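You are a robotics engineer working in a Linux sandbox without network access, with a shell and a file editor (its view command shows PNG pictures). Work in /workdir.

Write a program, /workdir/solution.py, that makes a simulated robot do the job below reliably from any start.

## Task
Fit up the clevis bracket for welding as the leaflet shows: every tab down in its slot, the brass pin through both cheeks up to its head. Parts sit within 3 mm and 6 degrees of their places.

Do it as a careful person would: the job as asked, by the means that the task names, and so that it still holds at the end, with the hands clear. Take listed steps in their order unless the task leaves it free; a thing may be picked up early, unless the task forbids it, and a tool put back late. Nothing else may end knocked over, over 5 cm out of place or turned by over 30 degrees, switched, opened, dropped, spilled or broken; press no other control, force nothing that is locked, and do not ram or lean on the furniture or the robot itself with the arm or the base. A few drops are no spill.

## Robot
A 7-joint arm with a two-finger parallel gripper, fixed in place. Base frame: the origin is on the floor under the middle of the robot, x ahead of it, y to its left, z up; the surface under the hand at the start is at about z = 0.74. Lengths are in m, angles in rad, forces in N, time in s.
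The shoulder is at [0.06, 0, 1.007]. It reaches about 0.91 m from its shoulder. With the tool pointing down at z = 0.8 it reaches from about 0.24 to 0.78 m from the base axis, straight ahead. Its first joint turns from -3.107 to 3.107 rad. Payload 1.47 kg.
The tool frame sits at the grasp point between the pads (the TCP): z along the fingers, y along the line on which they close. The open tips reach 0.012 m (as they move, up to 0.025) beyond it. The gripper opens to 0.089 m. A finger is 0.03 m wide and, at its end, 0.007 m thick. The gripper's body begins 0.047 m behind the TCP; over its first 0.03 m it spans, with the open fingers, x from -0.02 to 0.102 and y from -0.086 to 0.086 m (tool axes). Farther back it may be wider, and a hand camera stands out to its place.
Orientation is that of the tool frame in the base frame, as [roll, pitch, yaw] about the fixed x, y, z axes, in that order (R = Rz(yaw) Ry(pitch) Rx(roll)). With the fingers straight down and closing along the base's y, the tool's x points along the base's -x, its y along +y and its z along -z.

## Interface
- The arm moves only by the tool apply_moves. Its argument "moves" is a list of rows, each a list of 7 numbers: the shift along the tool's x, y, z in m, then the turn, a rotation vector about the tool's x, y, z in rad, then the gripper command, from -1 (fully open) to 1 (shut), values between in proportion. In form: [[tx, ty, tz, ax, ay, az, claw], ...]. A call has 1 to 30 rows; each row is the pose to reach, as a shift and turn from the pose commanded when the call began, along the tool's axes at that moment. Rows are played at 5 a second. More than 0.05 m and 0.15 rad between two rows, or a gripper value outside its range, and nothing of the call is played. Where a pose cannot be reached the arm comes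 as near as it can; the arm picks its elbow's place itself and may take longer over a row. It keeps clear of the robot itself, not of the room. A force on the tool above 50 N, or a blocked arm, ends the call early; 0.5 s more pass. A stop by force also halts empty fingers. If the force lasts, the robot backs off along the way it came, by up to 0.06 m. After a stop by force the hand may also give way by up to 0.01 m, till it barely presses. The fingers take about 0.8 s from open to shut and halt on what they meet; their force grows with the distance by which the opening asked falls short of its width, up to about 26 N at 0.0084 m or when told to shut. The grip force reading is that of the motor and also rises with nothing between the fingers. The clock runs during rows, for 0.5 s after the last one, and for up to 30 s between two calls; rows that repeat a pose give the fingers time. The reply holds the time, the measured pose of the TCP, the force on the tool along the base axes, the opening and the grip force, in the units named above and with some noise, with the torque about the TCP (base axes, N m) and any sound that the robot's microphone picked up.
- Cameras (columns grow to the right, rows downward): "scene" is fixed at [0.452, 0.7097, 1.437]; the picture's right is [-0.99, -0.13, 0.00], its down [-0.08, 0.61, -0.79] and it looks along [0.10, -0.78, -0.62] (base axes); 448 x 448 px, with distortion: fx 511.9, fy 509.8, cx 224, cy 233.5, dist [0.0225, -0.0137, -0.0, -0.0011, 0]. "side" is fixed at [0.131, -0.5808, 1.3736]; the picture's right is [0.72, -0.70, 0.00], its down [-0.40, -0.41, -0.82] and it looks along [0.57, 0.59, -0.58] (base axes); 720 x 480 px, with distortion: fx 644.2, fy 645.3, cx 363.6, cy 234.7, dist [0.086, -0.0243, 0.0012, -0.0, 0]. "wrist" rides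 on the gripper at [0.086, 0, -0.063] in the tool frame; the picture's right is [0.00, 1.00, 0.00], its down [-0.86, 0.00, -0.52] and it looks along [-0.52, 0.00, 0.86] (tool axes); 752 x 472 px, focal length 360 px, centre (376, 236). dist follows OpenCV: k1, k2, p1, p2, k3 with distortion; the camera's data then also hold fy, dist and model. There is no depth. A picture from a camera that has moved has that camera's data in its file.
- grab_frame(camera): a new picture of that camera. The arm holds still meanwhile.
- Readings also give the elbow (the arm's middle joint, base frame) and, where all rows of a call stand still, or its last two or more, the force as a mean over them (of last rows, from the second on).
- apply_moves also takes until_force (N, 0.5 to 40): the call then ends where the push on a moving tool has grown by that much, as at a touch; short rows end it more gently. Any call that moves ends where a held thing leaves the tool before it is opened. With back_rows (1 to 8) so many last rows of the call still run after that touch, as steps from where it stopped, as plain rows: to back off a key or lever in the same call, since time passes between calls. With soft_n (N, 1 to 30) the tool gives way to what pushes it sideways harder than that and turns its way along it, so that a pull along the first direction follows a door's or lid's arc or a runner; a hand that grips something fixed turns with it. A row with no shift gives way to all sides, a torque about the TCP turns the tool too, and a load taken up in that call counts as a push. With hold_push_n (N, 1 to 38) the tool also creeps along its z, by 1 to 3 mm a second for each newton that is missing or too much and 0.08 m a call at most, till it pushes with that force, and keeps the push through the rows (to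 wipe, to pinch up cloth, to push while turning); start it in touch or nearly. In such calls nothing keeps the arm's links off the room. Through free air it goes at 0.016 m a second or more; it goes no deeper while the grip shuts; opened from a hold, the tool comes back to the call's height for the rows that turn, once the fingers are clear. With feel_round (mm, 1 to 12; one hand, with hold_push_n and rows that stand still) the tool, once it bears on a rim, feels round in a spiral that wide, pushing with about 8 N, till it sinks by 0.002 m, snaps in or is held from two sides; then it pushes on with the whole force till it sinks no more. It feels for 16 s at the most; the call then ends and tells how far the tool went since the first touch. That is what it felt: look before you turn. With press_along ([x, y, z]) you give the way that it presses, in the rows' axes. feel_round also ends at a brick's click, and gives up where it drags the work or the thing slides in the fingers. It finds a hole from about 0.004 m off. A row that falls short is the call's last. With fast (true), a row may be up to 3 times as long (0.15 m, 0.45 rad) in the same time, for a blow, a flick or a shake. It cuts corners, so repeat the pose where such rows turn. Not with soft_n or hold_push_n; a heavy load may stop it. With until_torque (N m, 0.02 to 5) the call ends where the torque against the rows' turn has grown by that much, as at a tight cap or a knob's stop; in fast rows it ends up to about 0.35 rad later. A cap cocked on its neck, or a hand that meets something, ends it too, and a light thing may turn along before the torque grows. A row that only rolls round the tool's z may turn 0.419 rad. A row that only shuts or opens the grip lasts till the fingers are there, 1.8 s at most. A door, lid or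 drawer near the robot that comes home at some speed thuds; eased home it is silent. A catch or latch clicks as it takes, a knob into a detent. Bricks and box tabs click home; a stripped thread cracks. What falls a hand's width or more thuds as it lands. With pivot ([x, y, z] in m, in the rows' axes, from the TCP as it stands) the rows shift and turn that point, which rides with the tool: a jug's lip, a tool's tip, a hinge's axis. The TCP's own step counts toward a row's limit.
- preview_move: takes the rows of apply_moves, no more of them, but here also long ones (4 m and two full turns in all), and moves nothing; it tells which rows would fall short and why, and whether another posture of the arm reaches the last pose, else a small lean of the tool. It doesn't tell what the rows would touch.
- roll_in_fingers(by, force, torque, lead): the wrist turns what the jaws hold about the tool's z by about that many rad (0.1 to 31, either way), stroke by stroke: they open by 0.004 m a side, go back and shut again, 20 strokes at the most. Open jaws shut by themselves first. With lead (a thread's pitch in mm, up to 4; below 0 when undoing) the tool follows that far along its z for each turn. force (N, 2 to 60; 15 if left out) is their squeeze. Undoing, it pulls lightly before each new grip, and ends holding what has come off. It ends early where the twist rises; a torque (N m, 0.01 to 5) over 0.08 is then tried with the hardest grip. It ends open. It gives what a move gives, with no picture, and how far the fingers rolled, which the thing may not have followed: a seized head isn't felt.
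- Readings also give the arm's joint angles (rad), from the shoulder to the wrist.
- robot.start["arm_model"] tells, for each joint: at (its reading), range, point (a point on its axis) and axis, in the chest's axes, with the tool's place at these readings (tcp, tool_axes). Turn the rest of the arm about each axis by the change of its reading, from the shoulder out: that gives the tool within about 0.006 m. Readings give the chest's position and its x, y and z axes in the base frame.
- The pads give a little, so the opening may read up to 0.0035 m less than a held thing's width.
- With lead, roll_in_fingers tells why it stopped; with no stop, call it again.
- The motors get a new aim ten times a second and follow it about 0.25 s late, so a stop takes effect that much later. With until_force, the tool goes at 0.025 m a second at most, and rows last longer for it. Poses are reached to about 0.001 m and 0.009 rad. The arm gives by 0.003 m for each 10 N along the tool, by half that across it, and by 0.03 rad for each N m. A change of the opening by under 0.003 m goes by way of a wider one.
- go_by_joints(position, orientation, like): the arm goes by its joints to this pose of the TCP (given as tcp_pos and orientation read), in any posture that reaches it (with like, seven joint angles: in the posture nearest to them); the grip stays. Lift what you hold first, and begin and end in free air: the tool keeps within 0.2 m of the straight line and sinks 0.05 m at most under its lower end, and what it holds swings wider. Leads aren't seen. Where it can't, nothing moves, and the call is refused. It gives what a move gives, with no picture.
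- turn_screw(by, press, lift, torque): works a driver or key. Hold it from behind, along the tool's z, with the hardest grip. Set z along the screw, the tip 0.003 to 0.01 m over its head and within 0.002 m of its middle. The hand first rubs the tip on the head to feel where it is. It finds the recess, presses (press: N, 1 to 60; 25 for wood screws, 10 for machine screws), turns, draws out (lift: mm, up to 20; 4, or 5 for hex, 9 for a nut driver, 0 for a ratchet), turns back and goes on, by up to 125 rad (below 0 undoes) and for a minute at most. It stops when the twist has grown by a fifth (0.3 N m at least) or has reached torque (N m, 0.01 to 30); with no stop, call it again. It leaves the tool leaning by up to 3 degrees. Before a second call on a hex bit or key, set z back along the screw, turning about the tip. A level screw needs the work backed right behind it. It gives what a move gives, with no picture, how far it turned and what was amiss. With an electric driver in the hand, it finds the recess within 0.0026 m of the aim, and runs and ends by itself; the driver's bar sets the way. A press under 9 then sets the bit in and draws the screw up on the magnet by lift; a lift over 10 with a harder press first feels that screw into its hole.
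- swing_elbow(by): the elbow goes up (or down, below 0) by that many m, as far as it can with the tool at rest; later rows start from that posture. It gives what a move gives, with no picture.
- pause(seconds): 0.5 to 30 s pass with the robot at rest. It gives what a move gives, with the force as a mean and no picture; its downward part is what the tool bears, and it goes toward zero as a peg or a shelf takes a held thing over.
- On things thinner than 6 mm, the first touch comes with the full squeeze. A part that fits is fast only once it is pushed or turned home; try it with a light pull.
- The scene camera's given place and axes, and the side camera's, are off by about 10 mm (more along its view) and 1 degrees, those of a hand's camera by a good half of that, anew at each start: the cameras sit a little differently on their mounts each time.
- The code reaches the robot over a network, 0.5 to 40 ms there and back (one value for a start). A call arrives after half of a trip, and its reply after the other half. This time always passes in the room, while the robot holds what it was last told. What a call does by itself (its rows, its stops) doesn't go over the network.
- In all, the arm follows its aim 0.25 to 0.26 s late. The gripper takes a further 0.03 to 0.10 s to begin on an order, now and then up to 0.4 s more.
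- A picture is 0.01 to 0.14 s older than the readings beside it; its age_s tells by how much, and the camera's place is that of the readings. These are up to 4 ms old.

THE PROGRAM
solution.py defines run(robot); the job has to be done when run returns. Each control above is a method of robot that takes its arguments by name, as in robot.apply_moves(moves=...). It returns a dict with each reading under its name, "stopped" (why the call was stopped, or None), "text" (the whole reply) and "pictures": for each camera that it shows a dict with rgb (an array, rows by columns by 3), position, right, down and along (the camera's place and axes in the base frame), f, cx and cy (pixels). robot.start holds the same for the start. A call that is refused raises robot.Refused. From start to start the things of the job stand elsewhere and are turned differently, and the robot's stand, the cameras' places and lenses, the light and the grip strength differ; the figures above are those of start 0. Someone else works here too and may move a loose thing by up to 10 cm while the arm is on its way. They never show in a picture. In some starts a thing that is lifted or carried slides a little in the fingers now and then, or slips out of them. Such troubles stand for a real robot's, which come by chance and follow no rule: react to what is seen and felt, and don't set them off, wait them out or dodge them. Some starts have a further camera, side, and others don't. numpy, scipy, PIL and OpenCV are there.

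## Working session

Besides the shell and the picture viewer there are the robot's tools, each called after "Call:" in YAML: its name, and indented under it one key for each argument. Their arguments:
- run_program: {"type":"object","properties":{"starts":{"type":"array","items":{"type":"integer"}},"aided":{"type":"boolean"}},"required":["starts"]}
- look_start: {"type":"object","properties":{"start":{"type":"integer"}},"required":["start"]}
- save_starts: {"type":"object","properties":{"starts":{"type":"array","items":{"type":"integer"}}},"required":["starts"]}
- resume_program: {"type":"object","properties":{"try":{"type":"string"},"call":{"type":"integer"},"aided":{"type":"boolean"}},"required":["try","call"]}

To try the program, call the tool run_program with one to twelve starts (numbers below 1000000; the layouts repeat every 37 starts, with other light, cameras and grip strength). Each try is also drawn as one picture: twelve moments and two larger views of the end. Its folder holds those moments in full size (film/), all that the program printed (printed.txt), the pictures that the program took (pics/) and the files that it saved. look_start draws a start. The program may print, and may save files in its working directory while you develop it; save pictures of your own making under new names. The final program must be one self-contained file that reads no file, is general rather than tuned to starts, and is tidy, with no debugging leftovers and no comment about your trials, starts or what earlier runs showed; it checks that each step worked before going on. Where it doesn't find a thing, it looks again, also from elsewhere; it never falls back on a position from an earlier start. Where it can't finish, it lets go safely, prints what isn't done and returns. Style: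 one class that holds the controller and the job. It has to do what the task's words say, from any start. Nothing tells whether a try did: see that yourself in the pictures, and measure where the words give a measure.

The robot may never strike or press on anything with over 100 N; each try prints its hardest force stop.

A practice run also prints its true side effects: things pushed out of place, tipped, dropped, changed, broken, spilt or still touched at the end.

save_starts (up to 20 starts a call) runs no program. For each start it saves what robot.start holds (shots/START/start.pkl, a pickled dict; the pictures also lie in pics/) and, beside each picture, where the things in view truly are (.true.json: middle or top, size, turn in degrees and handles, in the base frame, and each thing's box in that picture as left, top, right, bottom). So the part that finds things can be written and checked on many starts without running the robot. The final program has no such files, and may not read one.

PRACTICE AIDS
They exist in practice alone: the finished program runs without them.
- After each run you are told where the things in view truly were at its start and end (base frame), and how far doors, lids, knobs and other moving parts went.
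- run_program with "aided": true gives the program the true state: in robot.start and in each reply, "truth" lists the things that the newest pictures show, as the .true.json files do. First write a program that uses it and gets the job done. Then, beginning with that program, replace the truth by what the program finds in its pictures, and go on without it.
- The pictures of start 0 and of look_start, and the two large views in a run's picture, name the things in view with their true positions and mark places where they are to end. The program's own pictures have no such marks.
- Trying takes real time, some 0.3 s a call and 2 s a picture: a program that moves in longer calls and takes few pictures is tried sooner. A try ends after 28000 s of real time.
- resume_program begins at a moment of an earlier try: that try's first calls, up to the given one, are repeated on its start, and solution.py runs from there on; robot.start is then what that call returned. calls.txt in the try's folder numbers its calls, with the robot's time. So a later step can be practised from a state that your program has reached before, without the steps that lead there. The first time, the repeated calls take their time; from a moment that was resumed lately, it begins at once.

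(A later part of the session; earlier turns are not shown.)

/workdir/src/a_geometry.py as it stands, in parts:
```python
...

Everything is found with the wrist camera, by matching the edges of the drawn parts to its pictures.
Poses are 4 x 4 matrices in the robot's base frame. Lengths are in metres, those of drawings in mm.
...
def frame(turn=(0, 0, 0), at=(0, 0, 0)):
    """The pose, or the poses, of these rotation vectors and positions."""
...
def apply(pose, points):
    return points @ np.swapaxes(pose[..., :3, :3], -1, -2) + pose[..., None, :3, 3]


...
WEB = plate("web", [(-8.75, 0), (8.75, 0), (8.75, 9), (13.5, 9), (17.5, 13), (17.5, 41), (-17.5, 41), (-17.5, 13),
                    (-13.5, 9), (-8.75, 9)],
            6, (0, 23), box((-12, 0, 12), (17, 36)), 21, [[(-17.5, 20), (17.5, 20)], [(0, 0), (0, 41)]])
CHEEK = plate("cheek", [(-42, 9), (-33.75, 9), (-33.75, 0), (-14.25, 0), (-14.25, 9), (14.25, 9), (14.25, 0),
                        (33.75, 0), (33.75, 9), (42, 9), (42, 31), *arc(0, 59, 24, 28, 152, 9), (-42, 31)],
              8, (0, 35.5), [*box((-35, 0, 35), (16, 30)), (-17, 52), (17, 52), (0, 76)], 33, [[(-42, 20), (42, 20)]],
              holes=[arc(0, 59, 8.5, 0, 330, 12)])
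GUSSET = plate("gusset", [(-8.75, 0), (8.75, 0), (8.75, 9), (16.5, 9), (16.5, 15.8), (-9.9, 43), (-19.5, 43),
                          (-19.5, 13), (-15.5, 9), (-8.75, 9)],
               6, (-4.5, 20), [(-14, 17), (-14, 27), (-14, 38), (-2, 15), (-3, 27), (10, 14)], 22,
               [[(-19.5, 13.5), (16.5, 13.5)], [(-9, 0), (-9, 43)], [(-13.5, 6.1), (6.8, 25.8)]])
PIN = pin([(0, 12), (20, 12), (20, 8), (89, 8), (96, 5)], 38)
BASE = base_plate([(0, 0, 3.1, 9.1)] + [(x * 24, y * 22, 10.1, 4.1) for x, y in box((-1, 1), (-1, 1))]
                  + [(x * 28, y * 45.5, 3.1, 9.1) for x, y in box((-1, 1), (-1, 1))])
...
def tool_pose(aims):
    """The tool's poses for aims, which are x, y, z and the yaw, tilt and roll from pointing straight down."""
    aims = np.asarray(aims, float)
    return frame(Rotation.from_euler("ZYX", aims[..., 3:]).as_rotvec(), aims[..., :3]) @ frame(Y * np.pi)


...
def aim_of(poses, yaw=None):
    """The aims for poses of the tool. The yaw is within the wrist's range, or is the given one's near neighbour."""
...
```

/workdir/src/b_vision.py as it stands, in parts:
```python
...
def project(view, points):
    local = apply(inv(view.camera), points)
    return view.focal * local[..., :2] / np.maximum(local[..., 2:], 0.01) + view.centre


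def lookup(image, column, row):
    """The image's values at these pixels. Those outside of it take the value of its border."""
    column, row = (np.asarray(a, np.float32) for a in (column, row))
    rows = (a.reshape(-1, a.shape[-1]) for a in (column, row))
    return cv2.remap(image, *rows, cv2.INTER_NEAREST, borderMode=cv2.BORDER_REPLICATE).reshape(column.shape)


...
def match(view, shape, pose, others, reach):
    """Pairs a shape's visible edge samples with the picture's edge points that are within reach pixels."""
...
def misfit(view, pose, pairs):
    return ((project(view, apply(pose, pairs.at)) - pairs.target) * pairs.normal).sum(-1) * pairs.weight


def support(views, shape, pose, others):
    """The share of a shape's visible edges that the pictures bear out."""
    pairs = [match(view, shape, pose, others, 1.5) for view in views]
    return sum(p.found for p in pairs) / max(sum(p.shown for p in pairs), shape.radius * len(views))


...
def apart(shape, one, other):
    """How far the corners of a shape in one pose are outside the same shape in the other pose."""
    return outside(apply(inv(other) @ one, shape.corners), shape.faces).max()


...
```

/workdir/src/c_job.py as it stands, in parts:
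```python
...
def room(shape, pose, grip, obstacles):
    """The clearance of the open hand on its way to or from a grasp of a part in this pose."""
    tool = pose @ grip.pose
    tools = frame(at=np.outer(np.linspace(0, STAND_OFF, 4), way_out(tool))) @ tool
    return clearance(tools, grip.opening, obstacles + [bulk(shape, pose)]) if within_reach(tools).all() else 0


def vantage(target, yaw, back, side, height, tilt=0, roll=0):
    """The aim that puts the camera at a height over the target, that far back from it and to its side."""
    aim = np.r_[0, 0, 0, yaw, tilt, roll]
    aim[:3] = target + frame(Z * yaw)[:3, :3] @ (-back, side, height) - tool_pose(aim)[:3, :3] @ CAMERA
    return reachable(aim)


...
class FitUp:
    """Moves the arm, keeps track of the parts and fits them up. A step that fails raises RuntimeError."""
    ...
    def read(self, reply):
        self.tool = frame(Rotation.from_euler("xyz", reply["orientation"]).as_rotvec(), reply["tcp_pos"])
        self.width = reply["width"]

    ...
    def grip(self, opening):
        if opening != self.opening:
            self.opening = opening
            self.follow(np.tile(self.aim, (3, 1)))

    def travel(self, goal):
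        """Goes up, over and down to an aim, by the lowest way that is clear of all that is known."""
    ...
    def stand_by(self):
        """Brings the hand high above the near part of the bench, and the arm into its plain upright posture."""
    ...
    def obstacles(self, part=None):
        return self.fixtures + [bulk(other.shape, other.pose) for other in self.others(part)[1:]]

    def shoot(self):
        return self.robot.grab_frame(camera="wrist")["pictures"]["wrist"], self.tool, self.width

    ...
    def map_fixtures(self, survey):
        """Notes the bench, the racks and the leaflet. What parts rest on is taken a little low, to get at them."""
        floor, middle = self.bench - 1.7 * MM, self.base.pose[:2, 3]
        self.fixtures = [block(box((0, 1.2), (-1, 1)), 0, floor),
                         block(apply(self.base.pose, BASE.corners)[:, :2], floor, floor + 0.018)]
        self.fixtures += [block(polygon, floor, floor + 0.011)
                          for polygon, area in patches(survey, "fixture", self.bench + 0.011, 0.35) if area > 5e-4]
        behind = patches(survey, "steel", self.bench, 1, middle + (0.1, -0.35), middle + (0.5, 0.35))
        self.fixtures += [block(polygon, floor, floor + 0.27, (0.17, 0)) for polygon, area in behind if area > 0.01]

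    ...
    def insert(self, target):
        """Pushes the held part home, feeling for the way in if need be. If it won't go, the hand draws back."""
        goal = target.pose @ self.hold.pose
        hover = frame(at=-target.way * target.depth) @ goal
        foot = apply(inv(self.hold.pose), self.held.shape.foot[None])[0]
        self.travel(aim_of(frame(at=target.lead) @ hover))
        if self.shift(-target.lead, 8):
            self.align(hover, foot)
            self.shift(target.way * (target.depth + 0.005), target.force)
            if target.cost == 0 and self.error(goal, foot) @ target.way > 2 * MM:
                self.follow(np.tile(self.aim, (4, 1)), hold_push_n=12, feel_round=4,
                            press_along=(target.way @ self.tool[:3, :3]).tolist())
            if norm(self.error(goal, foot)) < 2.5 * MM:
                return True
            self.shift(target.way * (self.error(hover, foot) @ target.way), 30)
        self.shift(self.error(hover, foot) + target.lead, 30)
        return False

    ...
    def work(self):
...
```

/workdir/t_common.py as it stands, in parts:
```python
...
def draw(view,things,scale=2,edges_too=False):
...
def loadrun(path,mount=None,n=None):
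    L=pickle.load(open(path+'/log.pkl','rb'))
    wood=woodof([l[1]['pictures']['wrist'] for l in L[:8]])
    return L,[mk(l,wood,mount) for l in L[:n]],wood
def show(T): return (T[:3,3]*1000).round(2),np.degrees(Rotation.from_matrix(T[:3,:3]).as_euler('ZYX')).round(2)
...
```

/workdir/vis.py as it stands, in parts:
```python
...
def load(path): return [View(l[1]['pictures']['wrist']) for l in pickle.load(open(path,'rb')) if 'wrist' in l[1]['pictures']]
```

View /workdir/v/a.png

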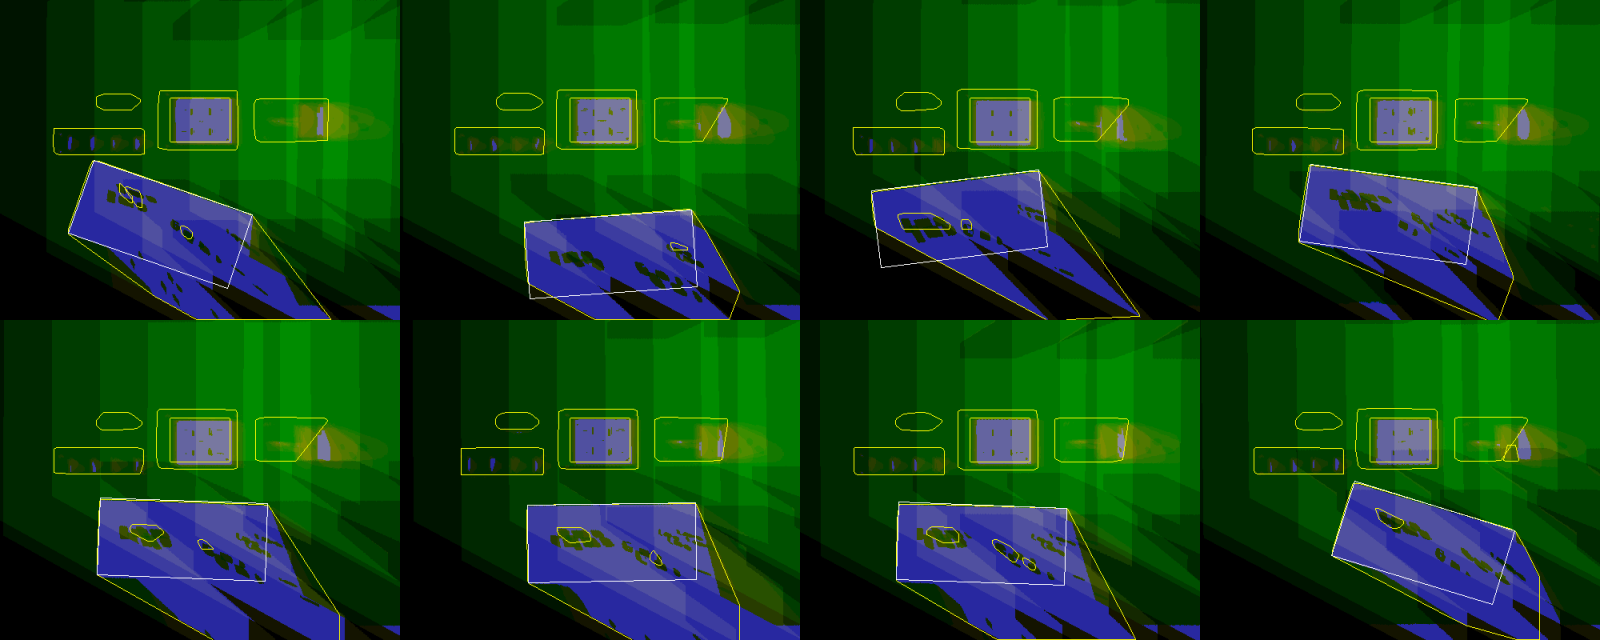

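```bash
cd /workdir && sed -i 's/self.fixtures += \[block(polygon, floor, floor + 0.011)/self.fixtures += [block(rectangle(polygon), floor, floor + 0.011)/' src/c_job.py && cat > src/z_dev.py <<'E'


# ---- development harness (not part of the final program)
import pickle, time, traceback, builtins
_LOG = open('dbg.txt', 'w'); _EV = []
np.set_printoptions(suppress=True, linewidth=220)
def _p(*a): builtins.print(*a, file=_LOG, flush=True)
def print(*a): _p('PRINT', *a); builtins.print(*a)
def _show(T):
    return f"{(T[:3,3]*1000).round(1)} {np.degrees(Rotation.from_matrix(T[:3,:3]).as_euler('ZXY')).round(1)}"
_best_fit, _locate, _belief = best_fit, locate, belief
def best_fit(views, shape, starts, others):
    pose, score = _best_fit(views, shape, starts, others)
    _p(f'      fit {shape.name} {score:.2f} {_show(pose)} from first {apart(shape, pose, starts[0])*1000:.1f}mm views {[getattr(v,"n",None) for v in views]}')
    return pose, score
_make_view = make_view
def make_view(picture, *a):
    v = _make_view(picture, *a); v.n = picture['n']; return v
class _Robot:
    def __init__(s, r): s.r = r; s.start = r.start; s.Refused = r.Refused; s.n = 0; s.pic = 0; s.truth = []; s.last = r.start
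    def __getattr__(s, name):
        def call(**k):
            o = getattr(s.r, name)(**k); s.n += 1
            if name == 'grab_frame':
                s.pic += 1; o['pictures']['wrist']['n'] = s.pic; s.truth = o.get('truth', [])
            else: s.last = o
            return o
        return call
TEST = globals().get('TEST', {})
class Dev(FitUp):
    def state(s):
        return dict(wood=s.wood, mount=s.mount, base=None if s.base is None else s.base.pose.copy(), bench=s.bench, fixtures=s.fixtures,
                    parts=[(p.shape.name, None if p.pose is None else p.pose.copy(), p.lost, p.handled) for p in s.parts],
                    held=None if s.held is None else [p is s.held for p in s.parts].index(True), hold=None if s.hold is None else dict(vars(s.hold)),
                    aim=s.aim.copy(), opening=s.opening, tool=s.tool, width=s.width, call=s.robot.n)
    def shoot(s):
        o = super().shoot(); p = o[0]
        _EV.append(dict(n=p['n'], picture={k: v for k, v in p.items() if k != 'rgb'}, png=cv2.imencode('.png', p['rgb'])[1], truth=s.robot.truth, **s.state()))
        return o
    def follow(s, aims, **k):
        try: return super().follow(aims, **k)
        finally:
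            o = s.robot.last; g = tool_pose(aims[-1])
            ex = [l for l in o['text'].split('\n') if l.startswith(('heard', 'the tool went', 'row'))]
            _p(f"  c{s.robot.n} t{o['time']:.0f} n{len(aims)} {aims[-1].round(3)} e{((s.tool-g)[:3,3]*1000).round(1)} w{(Rotation.from_matrix((s.tool@inv(g))[:3,:3]).as_rotvec()*1000).round()} F{o['force']} q{np.array(o['joint angles'])[[2,4,5,6]].round(1)} {o['width']}",
               *[f'{a}={b}' for a, b in k.items() if a != 'press_along'], (o['stopped'] or '')[8:58], *ex)
    def truth(s, part):
        T = [t for t in s.robot.truth if part.shape.name in t['name']]
        if T and part.pose is not None:
            c = apply(part.pose, (part.shape.corners.min(0) + part.shape.corners.max(0))[None] / 2)[0]
            t = min(T, key=lambda t: norm(t['centre'] - c))
            _p('      truth', t['centre'], t['yaw'], t['tilt'], 'est-true', ((c - t['centre']) * 1000).round(1))
    def find(s, part):
        _p(f'FIND {part.shape.name} lost={part.lost} c{s.robot.n}'); t = time.process_time()
        try: super().find(part)
        finally: _p(f'   found rel {_show(inv(s.base.pose) @ part.pose) if part.pose is not None else None} cpu {time.process_time()-t:.1f}'); s.truth(part)
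    def has_slid(s, part):
        before = part.pose; o = super().has_slid(part)
        _p(f'   SLID {o} pic {s.robot.pic} {_show(inv(before) @ part.pose)}'); s.truth(part); return o
    def plan(s, part, place):
        t = time.process_time(); g, tg = super().plan(part, place); ob = s.obstacles(part)
        _p(f'PLAN {part.shape.name} pick {aim_of(part.pose @ g.pose).round(3)} put {aim_of(tg.pose @ g.pose).round(3)} width {g.width:.3f} cost {g.cost:.2f} {tg.cost} room {room(part.shape, part.pose, g, ob)*1000:.1f} {room(part.shape, tg.pose, g, ob)*1000:.1f} cpu {time.process_time()-t:.1f}')
        return g, tg
    def pick(s, part, grip):
        global belief
        def belief(*a):
            o = _belief(*a); _p(f'   pregrasp belief {o:.2f} pic {s.robot.pic}'); return o
        p0 = grip.pose
        try: super().pick(part, grip)
        finally: belief = _belief
        _p('   PICKED', _show(inv(p0) @ s.hold.pose)); s.hook('picked', part)
    def insert(s, target):
        part = s.held; s.hook('insert', part); o = super().insert(target)
        _p('   INSERT', o, 'foot', ((apply(part.pose, part.shape.foot[None]) - apply(target.pose, part.shape.foot[None]))[0] * 1000).round(1)); return o
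    def set_up(s):
        super().set_up(); _p('BASE', _show(s.base.pose), 'mount', _show(s.mount), [p.lost for p in s.parts])
    def hook(s, what, part): pass
def run(robot):
    job = (globals().get('Test') or Dev)(_Robot(robot))
    try: job.work()
    except Exception: _p(traceback.format_exc()); raise
    finally:
        _p('END', job.robot.last['time'], 'cpu', time.process_time()); pickle.dump(_EV, open('log.pkl', 'wb'))
E
cat > build.sh <<'E'
#!/bin/bash
cd /workdir
cat src/a_geometry.py src/b_vision.py src/c_job.py > solution.py
for f in "$@"; do cat src/$f.py >> solution.py; done
python3 -c "import ast;ast.parse(open('/workdir/solution.py').read())" && wc -l solution.py
E
chmod +x build.sh; ./build.sh z_dev
```

```text
1183 solution.py
```

Call:
run_program:
  starts: [0]
  aided: true

```text
start 0: the program ran to its end; ended at 1344 s after 727 calls; force stops 0; side effects: none; picture: runs/013_start0/film.png
truly, at the start (base frame, m): cheek plate middle [0.575, 0.293, 0.785], turned -90.0 degrees; cheek plate middle [0.575, 0.235, 0.785], turned -90.0 degrees; web plate middle [0.575, 0.179, 0.763], turned -90.0 degrees; gusset middle [0.629, -0.169, 0.765], turned 0.0 degrees; gusset middle [0.629, -0.223, 0.765], turned 0.0 degrees; gusset middle [0.629, -0.277, 0.765], turned 0.0 degrees; gusset middle [0.629, -0.331, 0.765], turned 0.0 degrees; alignment pin middle [0.53, -0.212, 0.766], turned -91.0 degrees; slotted base plate middle [0.575, 0.0, 0.753], turned -90.0 degrees
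truly, at the end (base frame, m): cheek plate middle [0.575, 0.293, 0.785], turned -90.0 degrees; cheek plate middle [0.574, -0.022, 0.791], turned 90.0 degrees; web plate middle [0.575, 0.0, 0.769], turned 91.0 degrees; gusset middle [0.629, -0.169, 0.765], turned 0.0 degrees; gusset middle [0.629, -0.223, 0.765], turned 0.0 degrees; gusset middle [0.629, -0.277, 0.765], turned 0.0 degrees; gusset middle [0.629, -0.331, 0.765], turned 0.0 degrees; alignment pin middle [0.53, -0.212, 0.766], turned -91.0 degrees; slotted base plate middle [0.574, 0.0, 0.753], turned -90.0 degrees
Setback: the web is no longer where it was.
Setback: the web won't go where it should.
Setback: the web is no longer where it was.
Setback: the web is no longer where it was.
Setback: the web is no longer where it was.
Setback: the web is no longer where it was.
Setback: the web is no longer where it was.
Setback: the web is no longer where it was.
Setback: the web is no longer where it was.
Setback: the cheek is no longer where it was.
Setback: the cheek wasn't found.
Setback: the cheek wasn't found.
Not done. Not in place: cheek, cheek, gusset, gusset, gusset, gusset, pin.
```

```bash
cd /workdir; grep -v '^  c[0-9]' runs/013_start0/dbg.txt | cut -c1-200 | sed -n 14,120p
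```

```text
      fit gusset 0.47 [ 624.7 -219.2  758.1] [ 2.9 -0.6  1.5] from first 3.7mm views [6, 7, 8]
      fit pin 0.36 [ 530.2 -224.7  775.8] [91.1  0.  -1.1] from first 3.8mm views [6, 7, 8]
BASE [574.3   0.8 757.9] [1.5 0.  0. ] mount [0.2 6.1 9. ] [-1.2 -0.2  0.6] [True, False, False, False, False, False, False, True]
FIND web lost=True c30
      fit web 0.00 [620.1 -45.7 753. ] [-90.4  -1.3  -3. ] from first 1.1mm views [15, 16, 17, 18]
      fit web 0.47 [574.8 181.4 765.9] [-87.5  -0.3  -2.8] from first 1.9mm views [27, 28, 29, 30]
      fit web 0.60 [573.6 181.8 768.6] [-90.   -0.5  -0.9] from first 3.3mm views [31, 32, 33]
   found rel [  4.  181.   10.6] [-91.4  -0.5  -0.9] cpu 12.9
      truth [0.575, 0.179, 0.763] -90.0 0 est-true [-1.4  2.8  3.1]
FIND pin lost=True c70
      fit pin 0.46 [ 530.8 -220.8  766.7] [91.7  0.  -0.5] from first 0.7mm views [46, 47, 48, 49]
      fit pin 0.48 [ 531.  -219.8  765.9] [91.4  0.   0.5] from first 2.1mm views [50, 51, 52]
   found rel [ -49.  -219.4    8. ] [89.9  0.   0.5] cpu 9.4
      truth [0.53, -0.212, 0.766] -91.0 90 est-true [ 0.8  2.2 -0.2]
FIND web lost=False c110
      fit web 0.64 [573.8 181.7 767. ] [-89.3   0.9  -0.6] from first 1.7mm views [53, 54, 55]
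   found rel [  4.2 180.9   9.1] [-90.7   0.9  -0.6] cpu 1.5
      truth [0.575, 0.179, 0.763] -90.0 0 est-true [-1.1  2.7  1.5]
PLAN web pick [ 0.573  0.182  0.789  4.725 -0.01   0.016] put [ 0.574  0.001  0.794  1.597 -0.     0.   ] width 0.006 cost 0.00 0 room 9.0 9.0 cpu 0.8
   pregrasp belief 0.23 pic 56
PRINT Setback: the web is no longer where it was.
FIND web lost=False c124
      fit web 0.69 [574.3 182.  766.8] [-88.9   1.    0.2] from first 0.6mm views [57, 58, 59]
   found rel [  4.7 181.2   8.8] [-90.4   1.    0.2] cpu 1.5
      truth [0.575, 0.179, 0.763] -90.0 0 est-true [-0.6  3.   1.3]
PLAN web pick [ 0.574  0.182  0.789  1.59  -0.003 -0.017] put [ 0.574  0.001  0.794  1.597 -0.     0.   ] width 0.006 cost 0.00 0 room 9.0 9.0 cpu 0.8
   pregrasp belief 0.73 pic 60
   PICKED [ 0.7  0.  -0.9] [-0.   0.  -0.1]
PLAN web pick [ 0.574  0.182  0.809  1.59  -0.005 -0.016] put [ 0.574  0.     0.795  1.597 -0.002  0.   ] width 0.006 cost 0.00 0 room 9.0 9.0 cpu 0.0
   SLID True pic 61 [ 0.1 -0.  -3.9] [ 0.  -0.   0.4]
      truth [0.434, -0.002, 0.8] -89.0 0 est-true [-0.2  3.4 -3. ]
PLAN web pick [ 0.434  0.001  0.826  1.59  -0.004 -0.002] put [ 0.574  0.     0.799  1.597  0.005 -0.   ] width 0.006 cost 0.00 0 room 9.0 9.0 cpu 0.0
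   SLID False pic 62 [0. 0. 0.] [-0.  0.  0.]
      truth [0.434, -0.002, 0.803] -88.0 1 est-true [-0.2  3.3 -3.1]
   INSERT False foot [-0.2 -0.9 31.6]
PLAN web pick [ 0.574 -0.001  0.83   1.601 -0.005  0.002] put [ 0.574  0.     0.799  1.597  0.005 -0.   ] width 0.006 cost 0.00 0 room 9.0 9.0 cpu 0.0
   SLID False pic 63 [0. 0. 0.] [-0.  0. -0.]
      truth [0.434, -0.002, 0.802] -88.0 0 est-true [-0.   3.3 -3.2]
   INSERT False foot [-0.7  0.4 31.2]
PLAN web pick [0.574 0.    0.83  1.592 0.002 0.001] put [ 0.574  0.     0.799  1.597  0.005 -0.   ] width 0.006 cost 0.00 0 room 9.0 9.0 cpu 0.0
   SLID False pic 64 [0. 0. 0.] [-0.  0.  0.]
      truth [0.436, -0.002, 0.803] -89.0 0 est-true [-0.3  3.  -2.9]
   INSERT False foot [-0.1 -0.2 29.9]
PLAN web pick [ 0.574 -0.     0.829  1.597 -0.002 -0.011] put [ 0.574  0.     0.799  1.597  0.005 -0.   ] width 0.006 cost 0.00 0 room 9.0 9.0 cpu 0.0
   SLID False pic 65 [0. 0. 0.] [-0.  0. -0.]
      truth [0.435, -0.002, 0.804] -89.0 0 est-true [-0.3  2.9 -3.3]
   INSERT False foot [-0.2  0.9 31.1]
PRINT Setback: the web won't go where it should.
PLAN web pick [ 0.574  0.001  0.83   1.595  0.005 -0.013] put [ 0.405 -0.004  0.79   3.131  0.005 -0.   ] width 0.006 cost 0.00 10 room 9.0 9.0 cpu 0.0
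   SLID True pic 66 [-0.1 -0.5 -2.3] [-0. -0.  0.]
      truth [0.408, -0.003, 0.8] -1.0 0 est-true [-3.7 -0.4 -5.6]
PLAN web pick [ 0.405 -0.003  0.826  3.128 -0.    -0.004] put [ 0.405 -0.003  0.792  3.132  0.005 -0.001] width 0.006 cost 0.00 10 room 8.5 8.5 cpu 0.0
   SLID False pic 67 [-0.  0.  0.] [-0.  0. -0.]
      truth [0.408, -0.003, 0.802] -1.0 0 est-true [-3.8 -0.5 -5.9]
   INSERT False foot [-0.2 -0.2 36.3]
PLAN web pick [ 0.404 -0.004  0.828  3.128  0.009 -0.004] put [ 0.405 -0.003  0.792  3.132  0.005 -0.001] width 0.006 cost 0.00 10 room 8.5 8.5 cpu 0.0
   SLID False pic 68 [ 0.  0. -0.] [-0.  0. -0.]
      truth [0.408, -0.003, 0.802] -1.0 1 est-true [-2.8 -0.9 -6. ]
   INSERT False foot [ 0.5  0.4 36.8]
PLAN web pick [ 0.405 -0.003  0.829  3.128  0.009 -0.004] put [ 0.405 -0.003  0.792  3.132  0.005 -0.001] width 0.006 cost 0.00 10 room 8.5 8.5 cpu 0.0
   SLID False pic 69 [0. 0. 0.] [-0.  0. -0.]
      truth [0.408, -0.003, 0.802] -1.0 1 est-true [-3.6 -0.2 -6.3]
   INSERT False foot [ 1.1 -0.6 36.6]
PLAN web pick [ 0.406 -0.004  0.829  3.128  0.009 -0.004] put [ 0.405 -0.003  0.792  3.132  0.005 -0.001] width 0.006 cost 0.00 10 room 8.5 8.5 cpu 0.0
   SLID False pic 70 [0. 0. 0.] [-0.  0. -0.]
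      truth [0.408, -0.003, 0.802] -1.0 1 est-true [-3.3 -0.2 -6. ]
   INSERT False foot [-0.5 -0.5 36. ]
FIND web lost=True c226
      fit web 0.51 [404.5  -2.4 760.9] [-179.6   -1.4   -0.8] from first 3.4mm views [71, 72, 73, 74]
      fit web 0.65 [406.2  -1.1 764.1] [-179.3    0.    -2.1] from first 3.6mm views [75, 76, 77]
   found rel [-168.1    2.5    6.2] [179.2   0.   -2.1] cpu 4.3
      truth [0.407, -0.004, 0.76] -1.0 0 est-true [-0.9  2.9  1.6]
FIND web lost=False c242
      fit web 0.61 [406.   -1.1 764.4] [-179.2   -0.2   -2.3] from first 0.4mm views [78, 79, 80]
   found rel [-168.3    2.5    6.5] [179.3  -0.2  -2.3] cpu 1.4
      truth [0.407, -0.004, 0.76] -1.0 0 est-true [-1.1  2.9  1.9]
PLAN web pick [ 0.407 -0.001  0.786  3.155 -0.04  -0.003] put [ 0.574  0.001  0.794  1.597 -0.     0.   ] width 0.006 cost 0.00 0 room 9.0 9.0 cpu 0.7
   pregrasp belief -0.00 pic 81
PRINT Setback: the web is no longer where it was.
FIND web lost=False c256
      fit web 0.59 [406.1  -1.  763.8] [-179.4   -0.1   -2.8] from first 0.7mm views [82, 83, 84]
   found rel [-168.2    2.5    5.9] [179.2  -0.1  -2.8] cpu 1.4
      truth [0.407, -0.004, 0.76] -1.0 0 est-true [-1.1  3.   1.3]
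PLAN web pick [ 0.417 -0.001  0.785  3.153 -0.048 -0.002] put [ 0.575 -0.009  0.794  1.597 -0.     0.   ] width 0.006 cost 0.50 0 room 9.0 9.0 cpu 0.7
   pregrasp belief -0.03 pic 85
PRINT Setback: the web is no longer where it was.
FIND web lost=False c271
      fit web 0.60 [406.   -1.2 764.2] [-179.3    0.    -2.1] from first 0.6mm views [86, 87, 88]
   found rel [-168.3    2.4    6.3] [179.3   0.   -2.1] cpu 1.5
      truth [0.407, -0.004, 0.76] -1.0 0 est-true [-1.1  2.8  1.7]
PLAN web pick [ 0.396 -0.001  0.787  3.155  0.003  0.   ] put [0.574 0.012 0.794 1.597 0.04  0.   ] width 0.006 cost 0.50 0 room 9.0 9.0 cpu 0.7
   pregrasp belief 0.00 pic 89
PRINT Setback: the web is no longer where it was.
FIND web lost=False c286
      fit web 0.61 [406.2  -1.1 764. ] [-179.4   -0.1   -2.7] from first 0.4mm views [90, 91, 92]
   found rel [-168.1    2.4    6.1] [179.2  -0.1  -2.7] cpu 1.3
      truth [0.407, -0.004, 0.76] -1.0 0 est-true [-0.9  2.9  1.5]
PLAN web pick [ 0.407 -0.001  0.786  3.153 -0.048 -0.002] put [ 0.574  0.001  0.794  1.597 -0.     0.   ] width 0.006 cost 0.00 0 room 9.0 9.0 cpu 0.4
   pregrasp belief -0.01 pic 93
PRINT Setback: the web is no longer where it was.
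FIND web lost=False c301
      fit web 0.59 [406.   -1.  764.2] [-179.3   -0.1   -2. ] from first 0.4mm views [94, 95, 96]
   found rel [-168.3    2.5    6.3] [179.2  -0.1  -2. ] cpu 1.5
      truth [0.407, -0.004, 0.76] -1.0 0 est-true [-1.1  3.   1.7]
PLAN web pick [ 0.396 -0.001  0.787  3.153  0.005 -0.002] put [0.574 0.012 0.794 1.597 0.04  0.   ] width 0.006 cost 0.50 0 room 9.0 9.0 cpu 0.6
   pregrasp belief 0.00 pic 97
PRINT Setback: the web is no longer where it was.
```

```bash
cd /workdir && cat > t_log.py <<'E'
from t_common import *
exec(open('/workdir/src/c_job.py').read())
SH=dict(web=WEB,cheek=CHEEK,gusset=GUSSET,pin=PIN)
class Log:
    def __init__(s,path): s.E={e['n']:e for e in pickle.load(open('/workdir/runs/'+path+'/log.pkl','rb'))}; s.wood=[e['wood'] for e in s.E.values() if e['wood'] is not None][0]
    def view(s,n,mount='own'):
        e=s.E[n]; p=dict(e['picture'],rgb=cv2.imdecode(e['png'],1))
        v=make_view(p,e['tool'],e['width'],s.wood,e['mount'] if isinstance(mount,str) else mount); v.rgb=p['rgb']; v.n=n; return v
    def job(s,n):
        e=s.E[n]; J=FitUp(Record(start=dict(orientation=[0,0,0],tcp_pos=[0,0,0],width=0)))
        for k in ('wood','mount','bench','fixtures','aim','opening','tool','width'): setattr(J,k,e[k])
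        J.base=Record(shape=BASE,pose=e['base']); J.parts=[Record(shape=SH[a],pose=b,lost=c,handled=d) for a,b,c,d in e['parts']]
        if e['held'] is not None: J.held=J.parts[e['held']]; J.hold=Record(**e['hold'])
        return J
def sheet(ims,cols,path='v/a.png',scale=1):
    ims=list(ims); ims+=[ims[0]*0]*(-len(ims)%cols)
    im=np.vstack([np.hstack(ims[i:i+cols]) for i in range(0,len(ims),cols)])
    cv2.imwrite('/workdir/'+path,cv2.resize(im,None,fx=scale,fy=scale,interpolation=cv2.INTER_AREA))
def crop(v,things,at,size=110,scale=3,edges=False):
    im=draw(v,things,scale,edges); c=(project(v,np.array([at]))[0]*scale).astype(int); r=size*scale
    im=np.pad(im,((r,r),(r,r),(0,0))); c=c.clip(0,np.array(v.rgb.shape[1::-1])*scale); return im[c[1]:c[1]+2*r,c[0]:c[0]+2*r].copy()
E
cat > t10.py <<'E'
from t_log import *
cal=pickle.load(open('cal12.pkl','rb')); print(show(cal[0][0]),show(cal[0][1]))
L=Log('013_start0'); V=[L.view(n,L.E[15]['mount']) for n in range(9,15)]
B=Record(shape=BASE,pose=L.E[15]['base'])
print([round(support([v],BASE,B.pose,[]),2) for v in V])
sheet([crop(v,[B],B.pose[:3,3],170,2) for v in V],3,scale=.8)
V=[L.view(n,cal[0][0]) for n in range(9,15)]
print([round(support([v],BASE,cal[0][1],[]),2) for v in V])
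for n in range(9,15): print(L.E[n]['aim'].round(3),L.E[n]['picture']['age_s'])
E
python3 t10.py; grep '^  c[0-9]' runs/013_start0/dbg.txt | sed -n 1,16p; grep -n -B12 -m1 'INSERT False' runs/013_start0/dbg.txt
```

```text
(array([-0.53,  6.6 ,  9.64]), array([ 0.45,  0.39, -0.07])) (array([574.39,   0.64, 757.39]), array([-0.19,  0.  ,  0.  ]))
[np.float32(0.99), np.float32(0.92), np.float32(1.0), np.float32(0.99), np.float32(0.99), np.float32(1.0)]
[np.float32(0.9), np.float32(0.99), np.float32(0.99), np.float32(1.0), np.float32(0.99), np.float32(1.0)]
[0.618 0.031 0.872 0.785 0.3   0.   ] 0.109
[0.621 0.007 0.898 1.571 0.    0.3  ] 0.087
[0.517 0.05  0.859 2.356 0.55  0.   ] 0.118
[ 0.565 -0.022  0.895  3.927  0.     0.   ] 0.097
[ 0.621 -0.068  0.875  4.712  0.3   -0.3  ] 0.107
[ 0.638 -0.07   0.859  5.498  0.55   0.   ] 0.104
  c3 t10 n32 [0.569 0.396 1.04  1.571 0.    0.   ] e[ 0.2  0.2 -0.8] w[-0.  1.  2.] F[-0.6, -0.6, -0.1] q[-0.   0.   1.6  2.2] 0.089 
  c5 t12 n7 [0.5   0.3   1.04  1.571 0.    0.   ] e[ 0.1 -0.8  0.3] w[-0.  1.  2.] F[-0.6, 0.2, -0.3] q[-0.   0.   1.4  2.2] 0.089 
  c7 t14 n8 [0.6   0.18  1.04  1.571 0.    0.   ] e[-0.4  0.3  0.3] w[-0.  1.  2.] F[-0.3, 0.9, 0.1] q[-0.1  0.   1.4  1.9] 0.089 
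  c9 t16 n8 [0.5   0.06  1.04  1.571 0.    0.   ] e[-1.2 -0.7  0. ] w[-0.  1.  2.] F[0.4, -0.1, -0.3] q[-0.2 -0.   1.3  1.7] 0.089 
  c11 t19 n8 [ 0.6   -0.06   1.04   1.571  0.     0.   ] e[-0.6 -0.4 -1.2] w[-0.  1.  2.] F[1.0, 0.1, -0.5] q[-0.3  0.1  1.4  1.4] 0.089 
  c13 t21 n8 [ 0.5   -0.18   1.04   1.571  0.     0.   ] e[-0.3  0.4 -0.7] w[-0.  1.  2.] F[0.5, 0.0, -0.7] q[-0.4 -0.   1.3  1.2] 0.089 
  c15 t23 n8 [ 0.6   -0.3    1.04   1.571  0.     0.   ] e[-1.7 -1.8  1.9] w[-0.  1.  2.] F[0.0, 0.5, -0.1] q[-0.5  0.2  1.5  0.9] 0.089 
  c17 t25 n8 [ 0.5   -0.42   1.04   1.571  0.     0.   ] e[-1.2 -1.3  0.7] w[-0.  1.  2.] F[0.2, 0.2, -0.5] q[-0.5  0.3  1.5  0.7] 0.089 
  c19 t32 n21 [0.618 0.031 0.872 0.785 0.3   0.   ] e[ 0.9 -0.2  0. ] w[0. 0. 0.] F[-0.2, -0.4, 0.1] q[-0.4  0.   1.3  2.4] 0.089 
  c21 t35 n11 [0.621 0.007 0.898 1.571 0.    0.3  ] e[ 0.4  0.9 -0.1] w[-2.  1. -0.] F[0.1, -0.8, -0.1] q[-0.2  0.1  1.5  1.5] 0.089 
  c23 t38 n13 [0.517 0.05  0.859 2.356 0.55  0.   ] e[-0.5 -1.1  1. ] w[ 0. -0. -1.] F[-0.6, -0.6, 1.0] q[-0.2 -0.9  0.6  1.8] 0.089 
  c25 t42 n18 [ 0.565 -0.022  0.895  3.927  0.     0.   ] e[ 0.1 -0.2 -0.5] w[-0.  3. -1.] F[-0.2, 0.7, 0.0] q[-0.5  0.1  0.9 -0.9] 0.089 
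  c27 t45 n11 [ 0.621 -0.068  0.875  4.712  0.3   -0.3  ] e[0.7 0.7 0.6] w[2. 2. 3.] F[-1.0, -0.9, 0.7] q[-0.3  0.4  1.6 -2. ] 0.089 
  c29 t48 n11 [ 0.638 -0.07   0.859  5.498  0.55   0.   ] e[-0.1 -0.7  0.9] w[-0.  0. -1.] F[0.4, 0.1, -0.7] q[-0.1  0.3  1.8 -2.6] 0.089 
  c31 t70 n13 [0.544 0.065 0.947 4.714 0.    0.   ] e[0.5 0.2 1.3] w[ 0. -4.  1.] F[-0.5, -0.6, 0.6] q[-0.2  0.   1.1 -1.5] 0.089 
  c33 t74 n17 [0.568 0.001 0.947 3.143 0.    0.   ] e[-0.1 -0.1 -0.7] w[1. 1. 6.] F[-0.6, -0.5, -1.8] q[-0.3  0.1  1.1 -0. ] 0.089 
116-  c141 t263 n4 [ 0.434  0.     0.83   1.597  0.005 -0.   ] e[-0.6  0.5 -0.6] w[-0. -4.  4.] F[0.3, 0.3, -0.1] q[-0.2 -0.   0.6  1.6] 0.006 
117-   SLID False pic 62 [0. 0. 0.] [-0.  0.  0.]
118-      truth [0.434, -0.002, 0.803] -88.0 1 est-true [-0.2  3.3 -3.1]
119-  c143 t266 n13 [ 0.574  0.     0.83   1.597  0.005 -0.   ] e[-0.1  0.9  1.6] w[-0. -2.  4.] F[-0.1, 0.3, 0.5] q[-0.3  0.1  0.8  1.5] 0.006 
120-  c144 t268 n2 [ 0.574  0.     0.811  1.597  0.005 -0.   ] e[-0.9 -1.   0.4] w[-0. -2.  2.] F[0.6, -0.9, -0.9] q[-0.3  0.1  0.7  1.5] 0.006 until_force=8 
121-  c145 t269 n2 [ 0.575  0.001  0.81   1.597  0.005 -0.   ] e[-0.3 -0.3  0.7] w[-0. -4.  4.] F[0.4, -0.5, -1.0] q[-0.2  0.1  0.7  1.5] 0.006 
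122-  c146 t270 n2 [ 0.574  0.001  0.81   1.597  0.005 -0.   ] e[0.2 0.1 0.9] w[-0. -4.  4.] F[-0.2, -0.3, -0.8] q[-0.2  0.1  0.7  1.5] 0.006 
123-  c147 t270 n2 [ 0.574  0.     0.81   1.597  0.005 -0.   ] e[0.2 0.3 0.6] w[-0. -4.  4.] F[-0.4, 0.1, -0.5] q[-0.2  0.1  0.7  1.5] 0.006 
124-  c148 t272 n2 [ 0.574  0.     0.793  1.597  0.005 -0.   ] e[-0.  -0.1 11.7] w[ 1. -4.  2.] F[0.3, 1.4, 1.4] q[-0.2  0.1  0.7  1.4] 0.006 until_force=10 in row 2: the force on the tool changed by as much
125-  c149 t276 n4 [ 0.574  0.     0.805  1.597  0.005 -0.   ] e[ 1.1  1.7 -9.1] w[10.  2.  4.] F[0.8, 0.5, 0.2] q[-0.2  0.2  0.7  1.4] 0.006 hold_push_n=12 feel_round=4 in row 4: it sank and bears again, or is held from the tool went since the first touch: [0.0007, 0.0018, -0.0089]
126-  c150 t277 n2 [ 0.575  0.002  0.811  1.601 -0.005  0.002] e[0.4 0.8 0.3] w[-0.  0. -2.] F[0.3, 0.7, -0.5] q[-0.2  0.1  0.7  1.4] 0.006 until_force=30 
127-  c151 t278 n2 [ 0.574 -0.001  0.829  1.601 -0.005  0.002] e[ 0.2 -0.1  0.8] w[-0. -0. -0.] F[-0.6, 0.8, 0.0] q[-0.3  0.1  0.8  1.4] 0.006 until_force=30 
128:   INSERT False foot [-0.2 -0.9 31.6]
```

View /workdir/v/a.png

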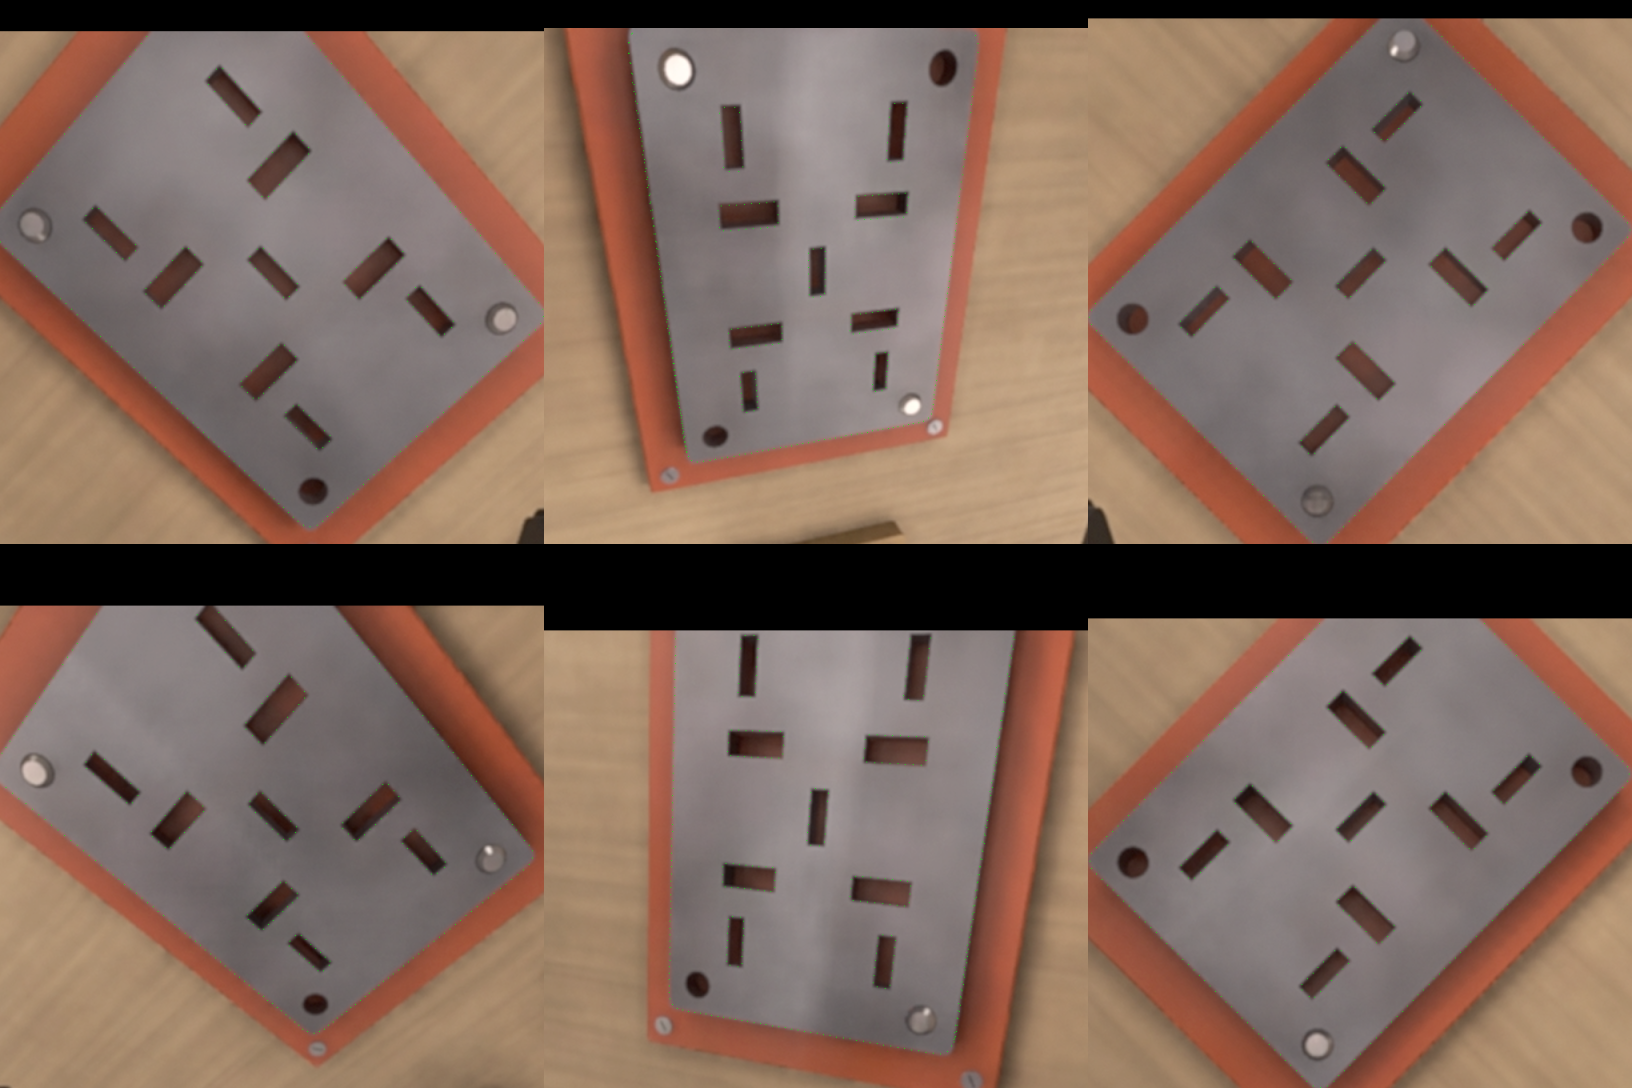

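```bash
cd /workdir && cat > t11.py <<'E'
from t_log import *
cal=pickle.load(open('cal12.pkl','rb')); rng=np.random.default_rng(0)
def polish(views,mount,base):
    def unpack(n):
        m=mount@frame(n[:3],n[3:6])
        for v in views: v.camera=v.nominal@m
        return m,base@frame(Z*n[6],n[7:])
    n=np.zeros(10)
    for reach in (6,4,3,2,1.5):
        b=unpack(n)[1]; pairs=[match(v,BASE,b,[],reach) for v in views]
        def f(n):
            b=unpack(n)[1]; return np.concatenate([misfit(v,b,p) for v,p in zip(views,pairs)])
        r=least_squares(f,n,loss='soft_l1',f_scale=.2,x_scale=MM); n=r.x
    m,b=unpack(n); return m,b,[round(float(np.sqrt(np.mean((misfit(v,b,p)/p.weight)**2))),2) if len(p.at) else None for v,p in zip(views,pairs)]
sets=[]
L=Log('013_start0'); sets.append(('new0',[L.view(n,cal[0][0]) for n in range(1,15)],*cal[0]))
for s in cal: sets.append((s,loadrun(f'runs/012_start{s}',cal[s][0],14)[1],*cal[s]))
for s,V,m,b in sets:
    S=[v for v in V[:8] if lookup(v.free,*project(v,apply(b,BASE.inner)).T).mean()>.6]
    for name,vs in (('cal',V[8:]),('all',S+V[8:])):
        m2,b2,res=polish(vs,m,b); print(s,name,*show(m2),*show(b2),res)
E
python3 t11.py
```

```text
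new0 cal [0.24 6.09 9.02] [-1.2   0.63 -0.19] [574.28   0.76 757.91] [1.48 0.   0.  ] [0.37, 0.63, 0.25, 0.32, 0.37, 0.25]
new0 all [0.09 6.19 9.21] [ 0.19  0.31 -0.16] [574.54   0.76 757.84] [0.03 0.   0.  ] [0.29, 0.39, 0.4, 0.32, 0.31, 0.43, 0.72, 0.4, 0.25, 0.35, 0.31]
0 cal [-0.53  6.6   9.64] [ 0.45  0.39 -0.07] [574.39   0.64 757.39] [-0.19  0.    0.  ] [0.22, 0.24, 0.21, 0.2, 0.23, 0.27]
0 all [-0.13  6.51  9.62] [ 0.28  0.32 -0.1 ] [574.38   0.65 757.39] [-0.05  0.    0.  ] [0.31, 0.31, 0.34, 0.29, 0.32, 0.22, 0.22, 0.22, 0.22, 0.24, 0.28]
1 cal [ 3.89 -4.85  9.68] [-0.41  0.11 -0.09] [624.22 100.2  757.66] [0.12 0.   0.  ] [0.25, 0.17, 0.27, 0.23, 0.34, 0.29]
1 all [ 4.26 -5.11  9.71] [-0.38 -0.02 -0.16] [624.21 100.19 757.62] [0.05 0.   0.  ] [0.36, 0.27, 0.37, 0.25, 0.31, 0.31, 0.27, 0.18, 0.31, 0.23, 0.33, 0.29]
3 cal [ 3.96  2.24 11.87] [ 0.02 -0.23 -0.09] [674.78  50.27 757.33] [-0.11  0.    0.  ] [0.21, 0.18, 0.21, 0.22, 0.25, 0.2]
3 all [ 3.96  2.39 11.79] [-0.11 -0.2  -0.05] [674.79  50.34 757.44] [0.03 0.   0.  ] [0.39, 0.44, 0.29, 0.34, 0.24, 0.19, 0.2, 0.23, 0.2, 0.26, 0.22]
7 cal [ 3.01  4.65 12.72] [ 0.5   0.11 -0.28] [624.09 100.02 756.87] [-0.41  0.    0.  ] [0.26, 0.3, 0.25, 0.2, 0.34, 0.25]
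7 all [ 3.39  4.53 12.55] [ 0.06  0.12 -0.32] [624.1  100.09 756.98] [0.02 0.   0.  ] [0.33, 0.38, 0.36, 0.22, 0.23, 0.23, 0.25, 0.35, 0.23, 0.2, 0.39, 0.32]
17 cal [ 1.31 -2.11  4.19] [ 0.01 -0.34 -0.67] [675.32 100.39 757.35] [-0.23  0.    0.  ] [0.28, 0.19, 0.27, 0.19, 0.18, 0.25]
17 all [ 1.48 -2.14  4.02] [-0.21 -0.35 -0.69] [675.33 100.51 757.55] [-0.01  0.    0.  ] [0.27, 0.39, 0.17, 0.26, 0.17, 0.29, 0.24, 0.22, 0.33, 0.17, 0.2, 0.31]
18 cal [-5.65 -2.3  -1.56] [-0.23 -0.16 -0.48] [624.84 -51.12 757.21] [0.04 0.   0.  ] [0.19, 0.47, 0.22, 0.19, 0.3, 0.16]
18 all [-5.65 -2.45 -1.55] [-0.19 -0.17 -0.52] [624.83 -51.14 757.17] [-0.  0.  0.] [0.48, 0.28, 0.41, 0.32, 0.2, 0.46, 0.23, 0.17, 0.29, 0.17]
39 cal [ 3.49 -0.53 -9.5 ] [-0.01  0.57 -0.46] [624.75  49.32 757.34] [0.23 0.   0.  ] [0.28, 0.18, 0.23, 0.23, 0.3, 0.22]
39 all [ 3.32 -0.56 -9.53] [ 0.22  0.56 -0.47] [624.75  49.31 757.34] [0. 0. 0.] [0.44, 0.38, 0.48, 0.34, 0.36, 0.28, 0.18, 0.22, 0.27, 0.29, 0.24]
50 cal [-1.39 -0.64 -2.32] [-0.54  0.26 -0.35] [675.4   99.09 757.17] [0.14 0.   0.  ] [0.19, 0.17, 0.2, 0.18, 0.23, 0.25]
50 all [-1.1  -0.97 -2.28] [-0.43  0.15 -0.43] [675.38  99.03 757.05] [0.01 0.   0.  ] [0.36, 0.32, 0.34, 0.33, 0.2, 0.31, 0.2, 0.18, 0.2, 0.17, 0.25, 0.27]
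```

```bash
cd /workdir && cat > src/x_settle.py <<'E'


class Test(Dev):
    def work(s):
        s.stand_by(); s.wood=np.zeros(3)
        B=np.array([.575,0,.758])
        for turn,tilt,roll,side in ((0.25,0.3,0,.05),(0.5,0,0.3,-.03),(0.75,0.55,0,0),(1,0,0,.07),(1.25,0,0,-.07),(1.5,0.3,-0.3,0),(1.75,0.55,0,.05)):
            s.travel(vantage(B,turn*np.pi,0.2*np.tan(0.33-tilt),side-0.2*np.tan(roll),0.2,tilt,roll))
            s.shoot(); time.sleep(.3); s.shoot(); s.read(s.robot.pause(seconds=.5)); s.shoot()
E
./build.sh z_dev x_settle
```

```text
1192 solution.py
```

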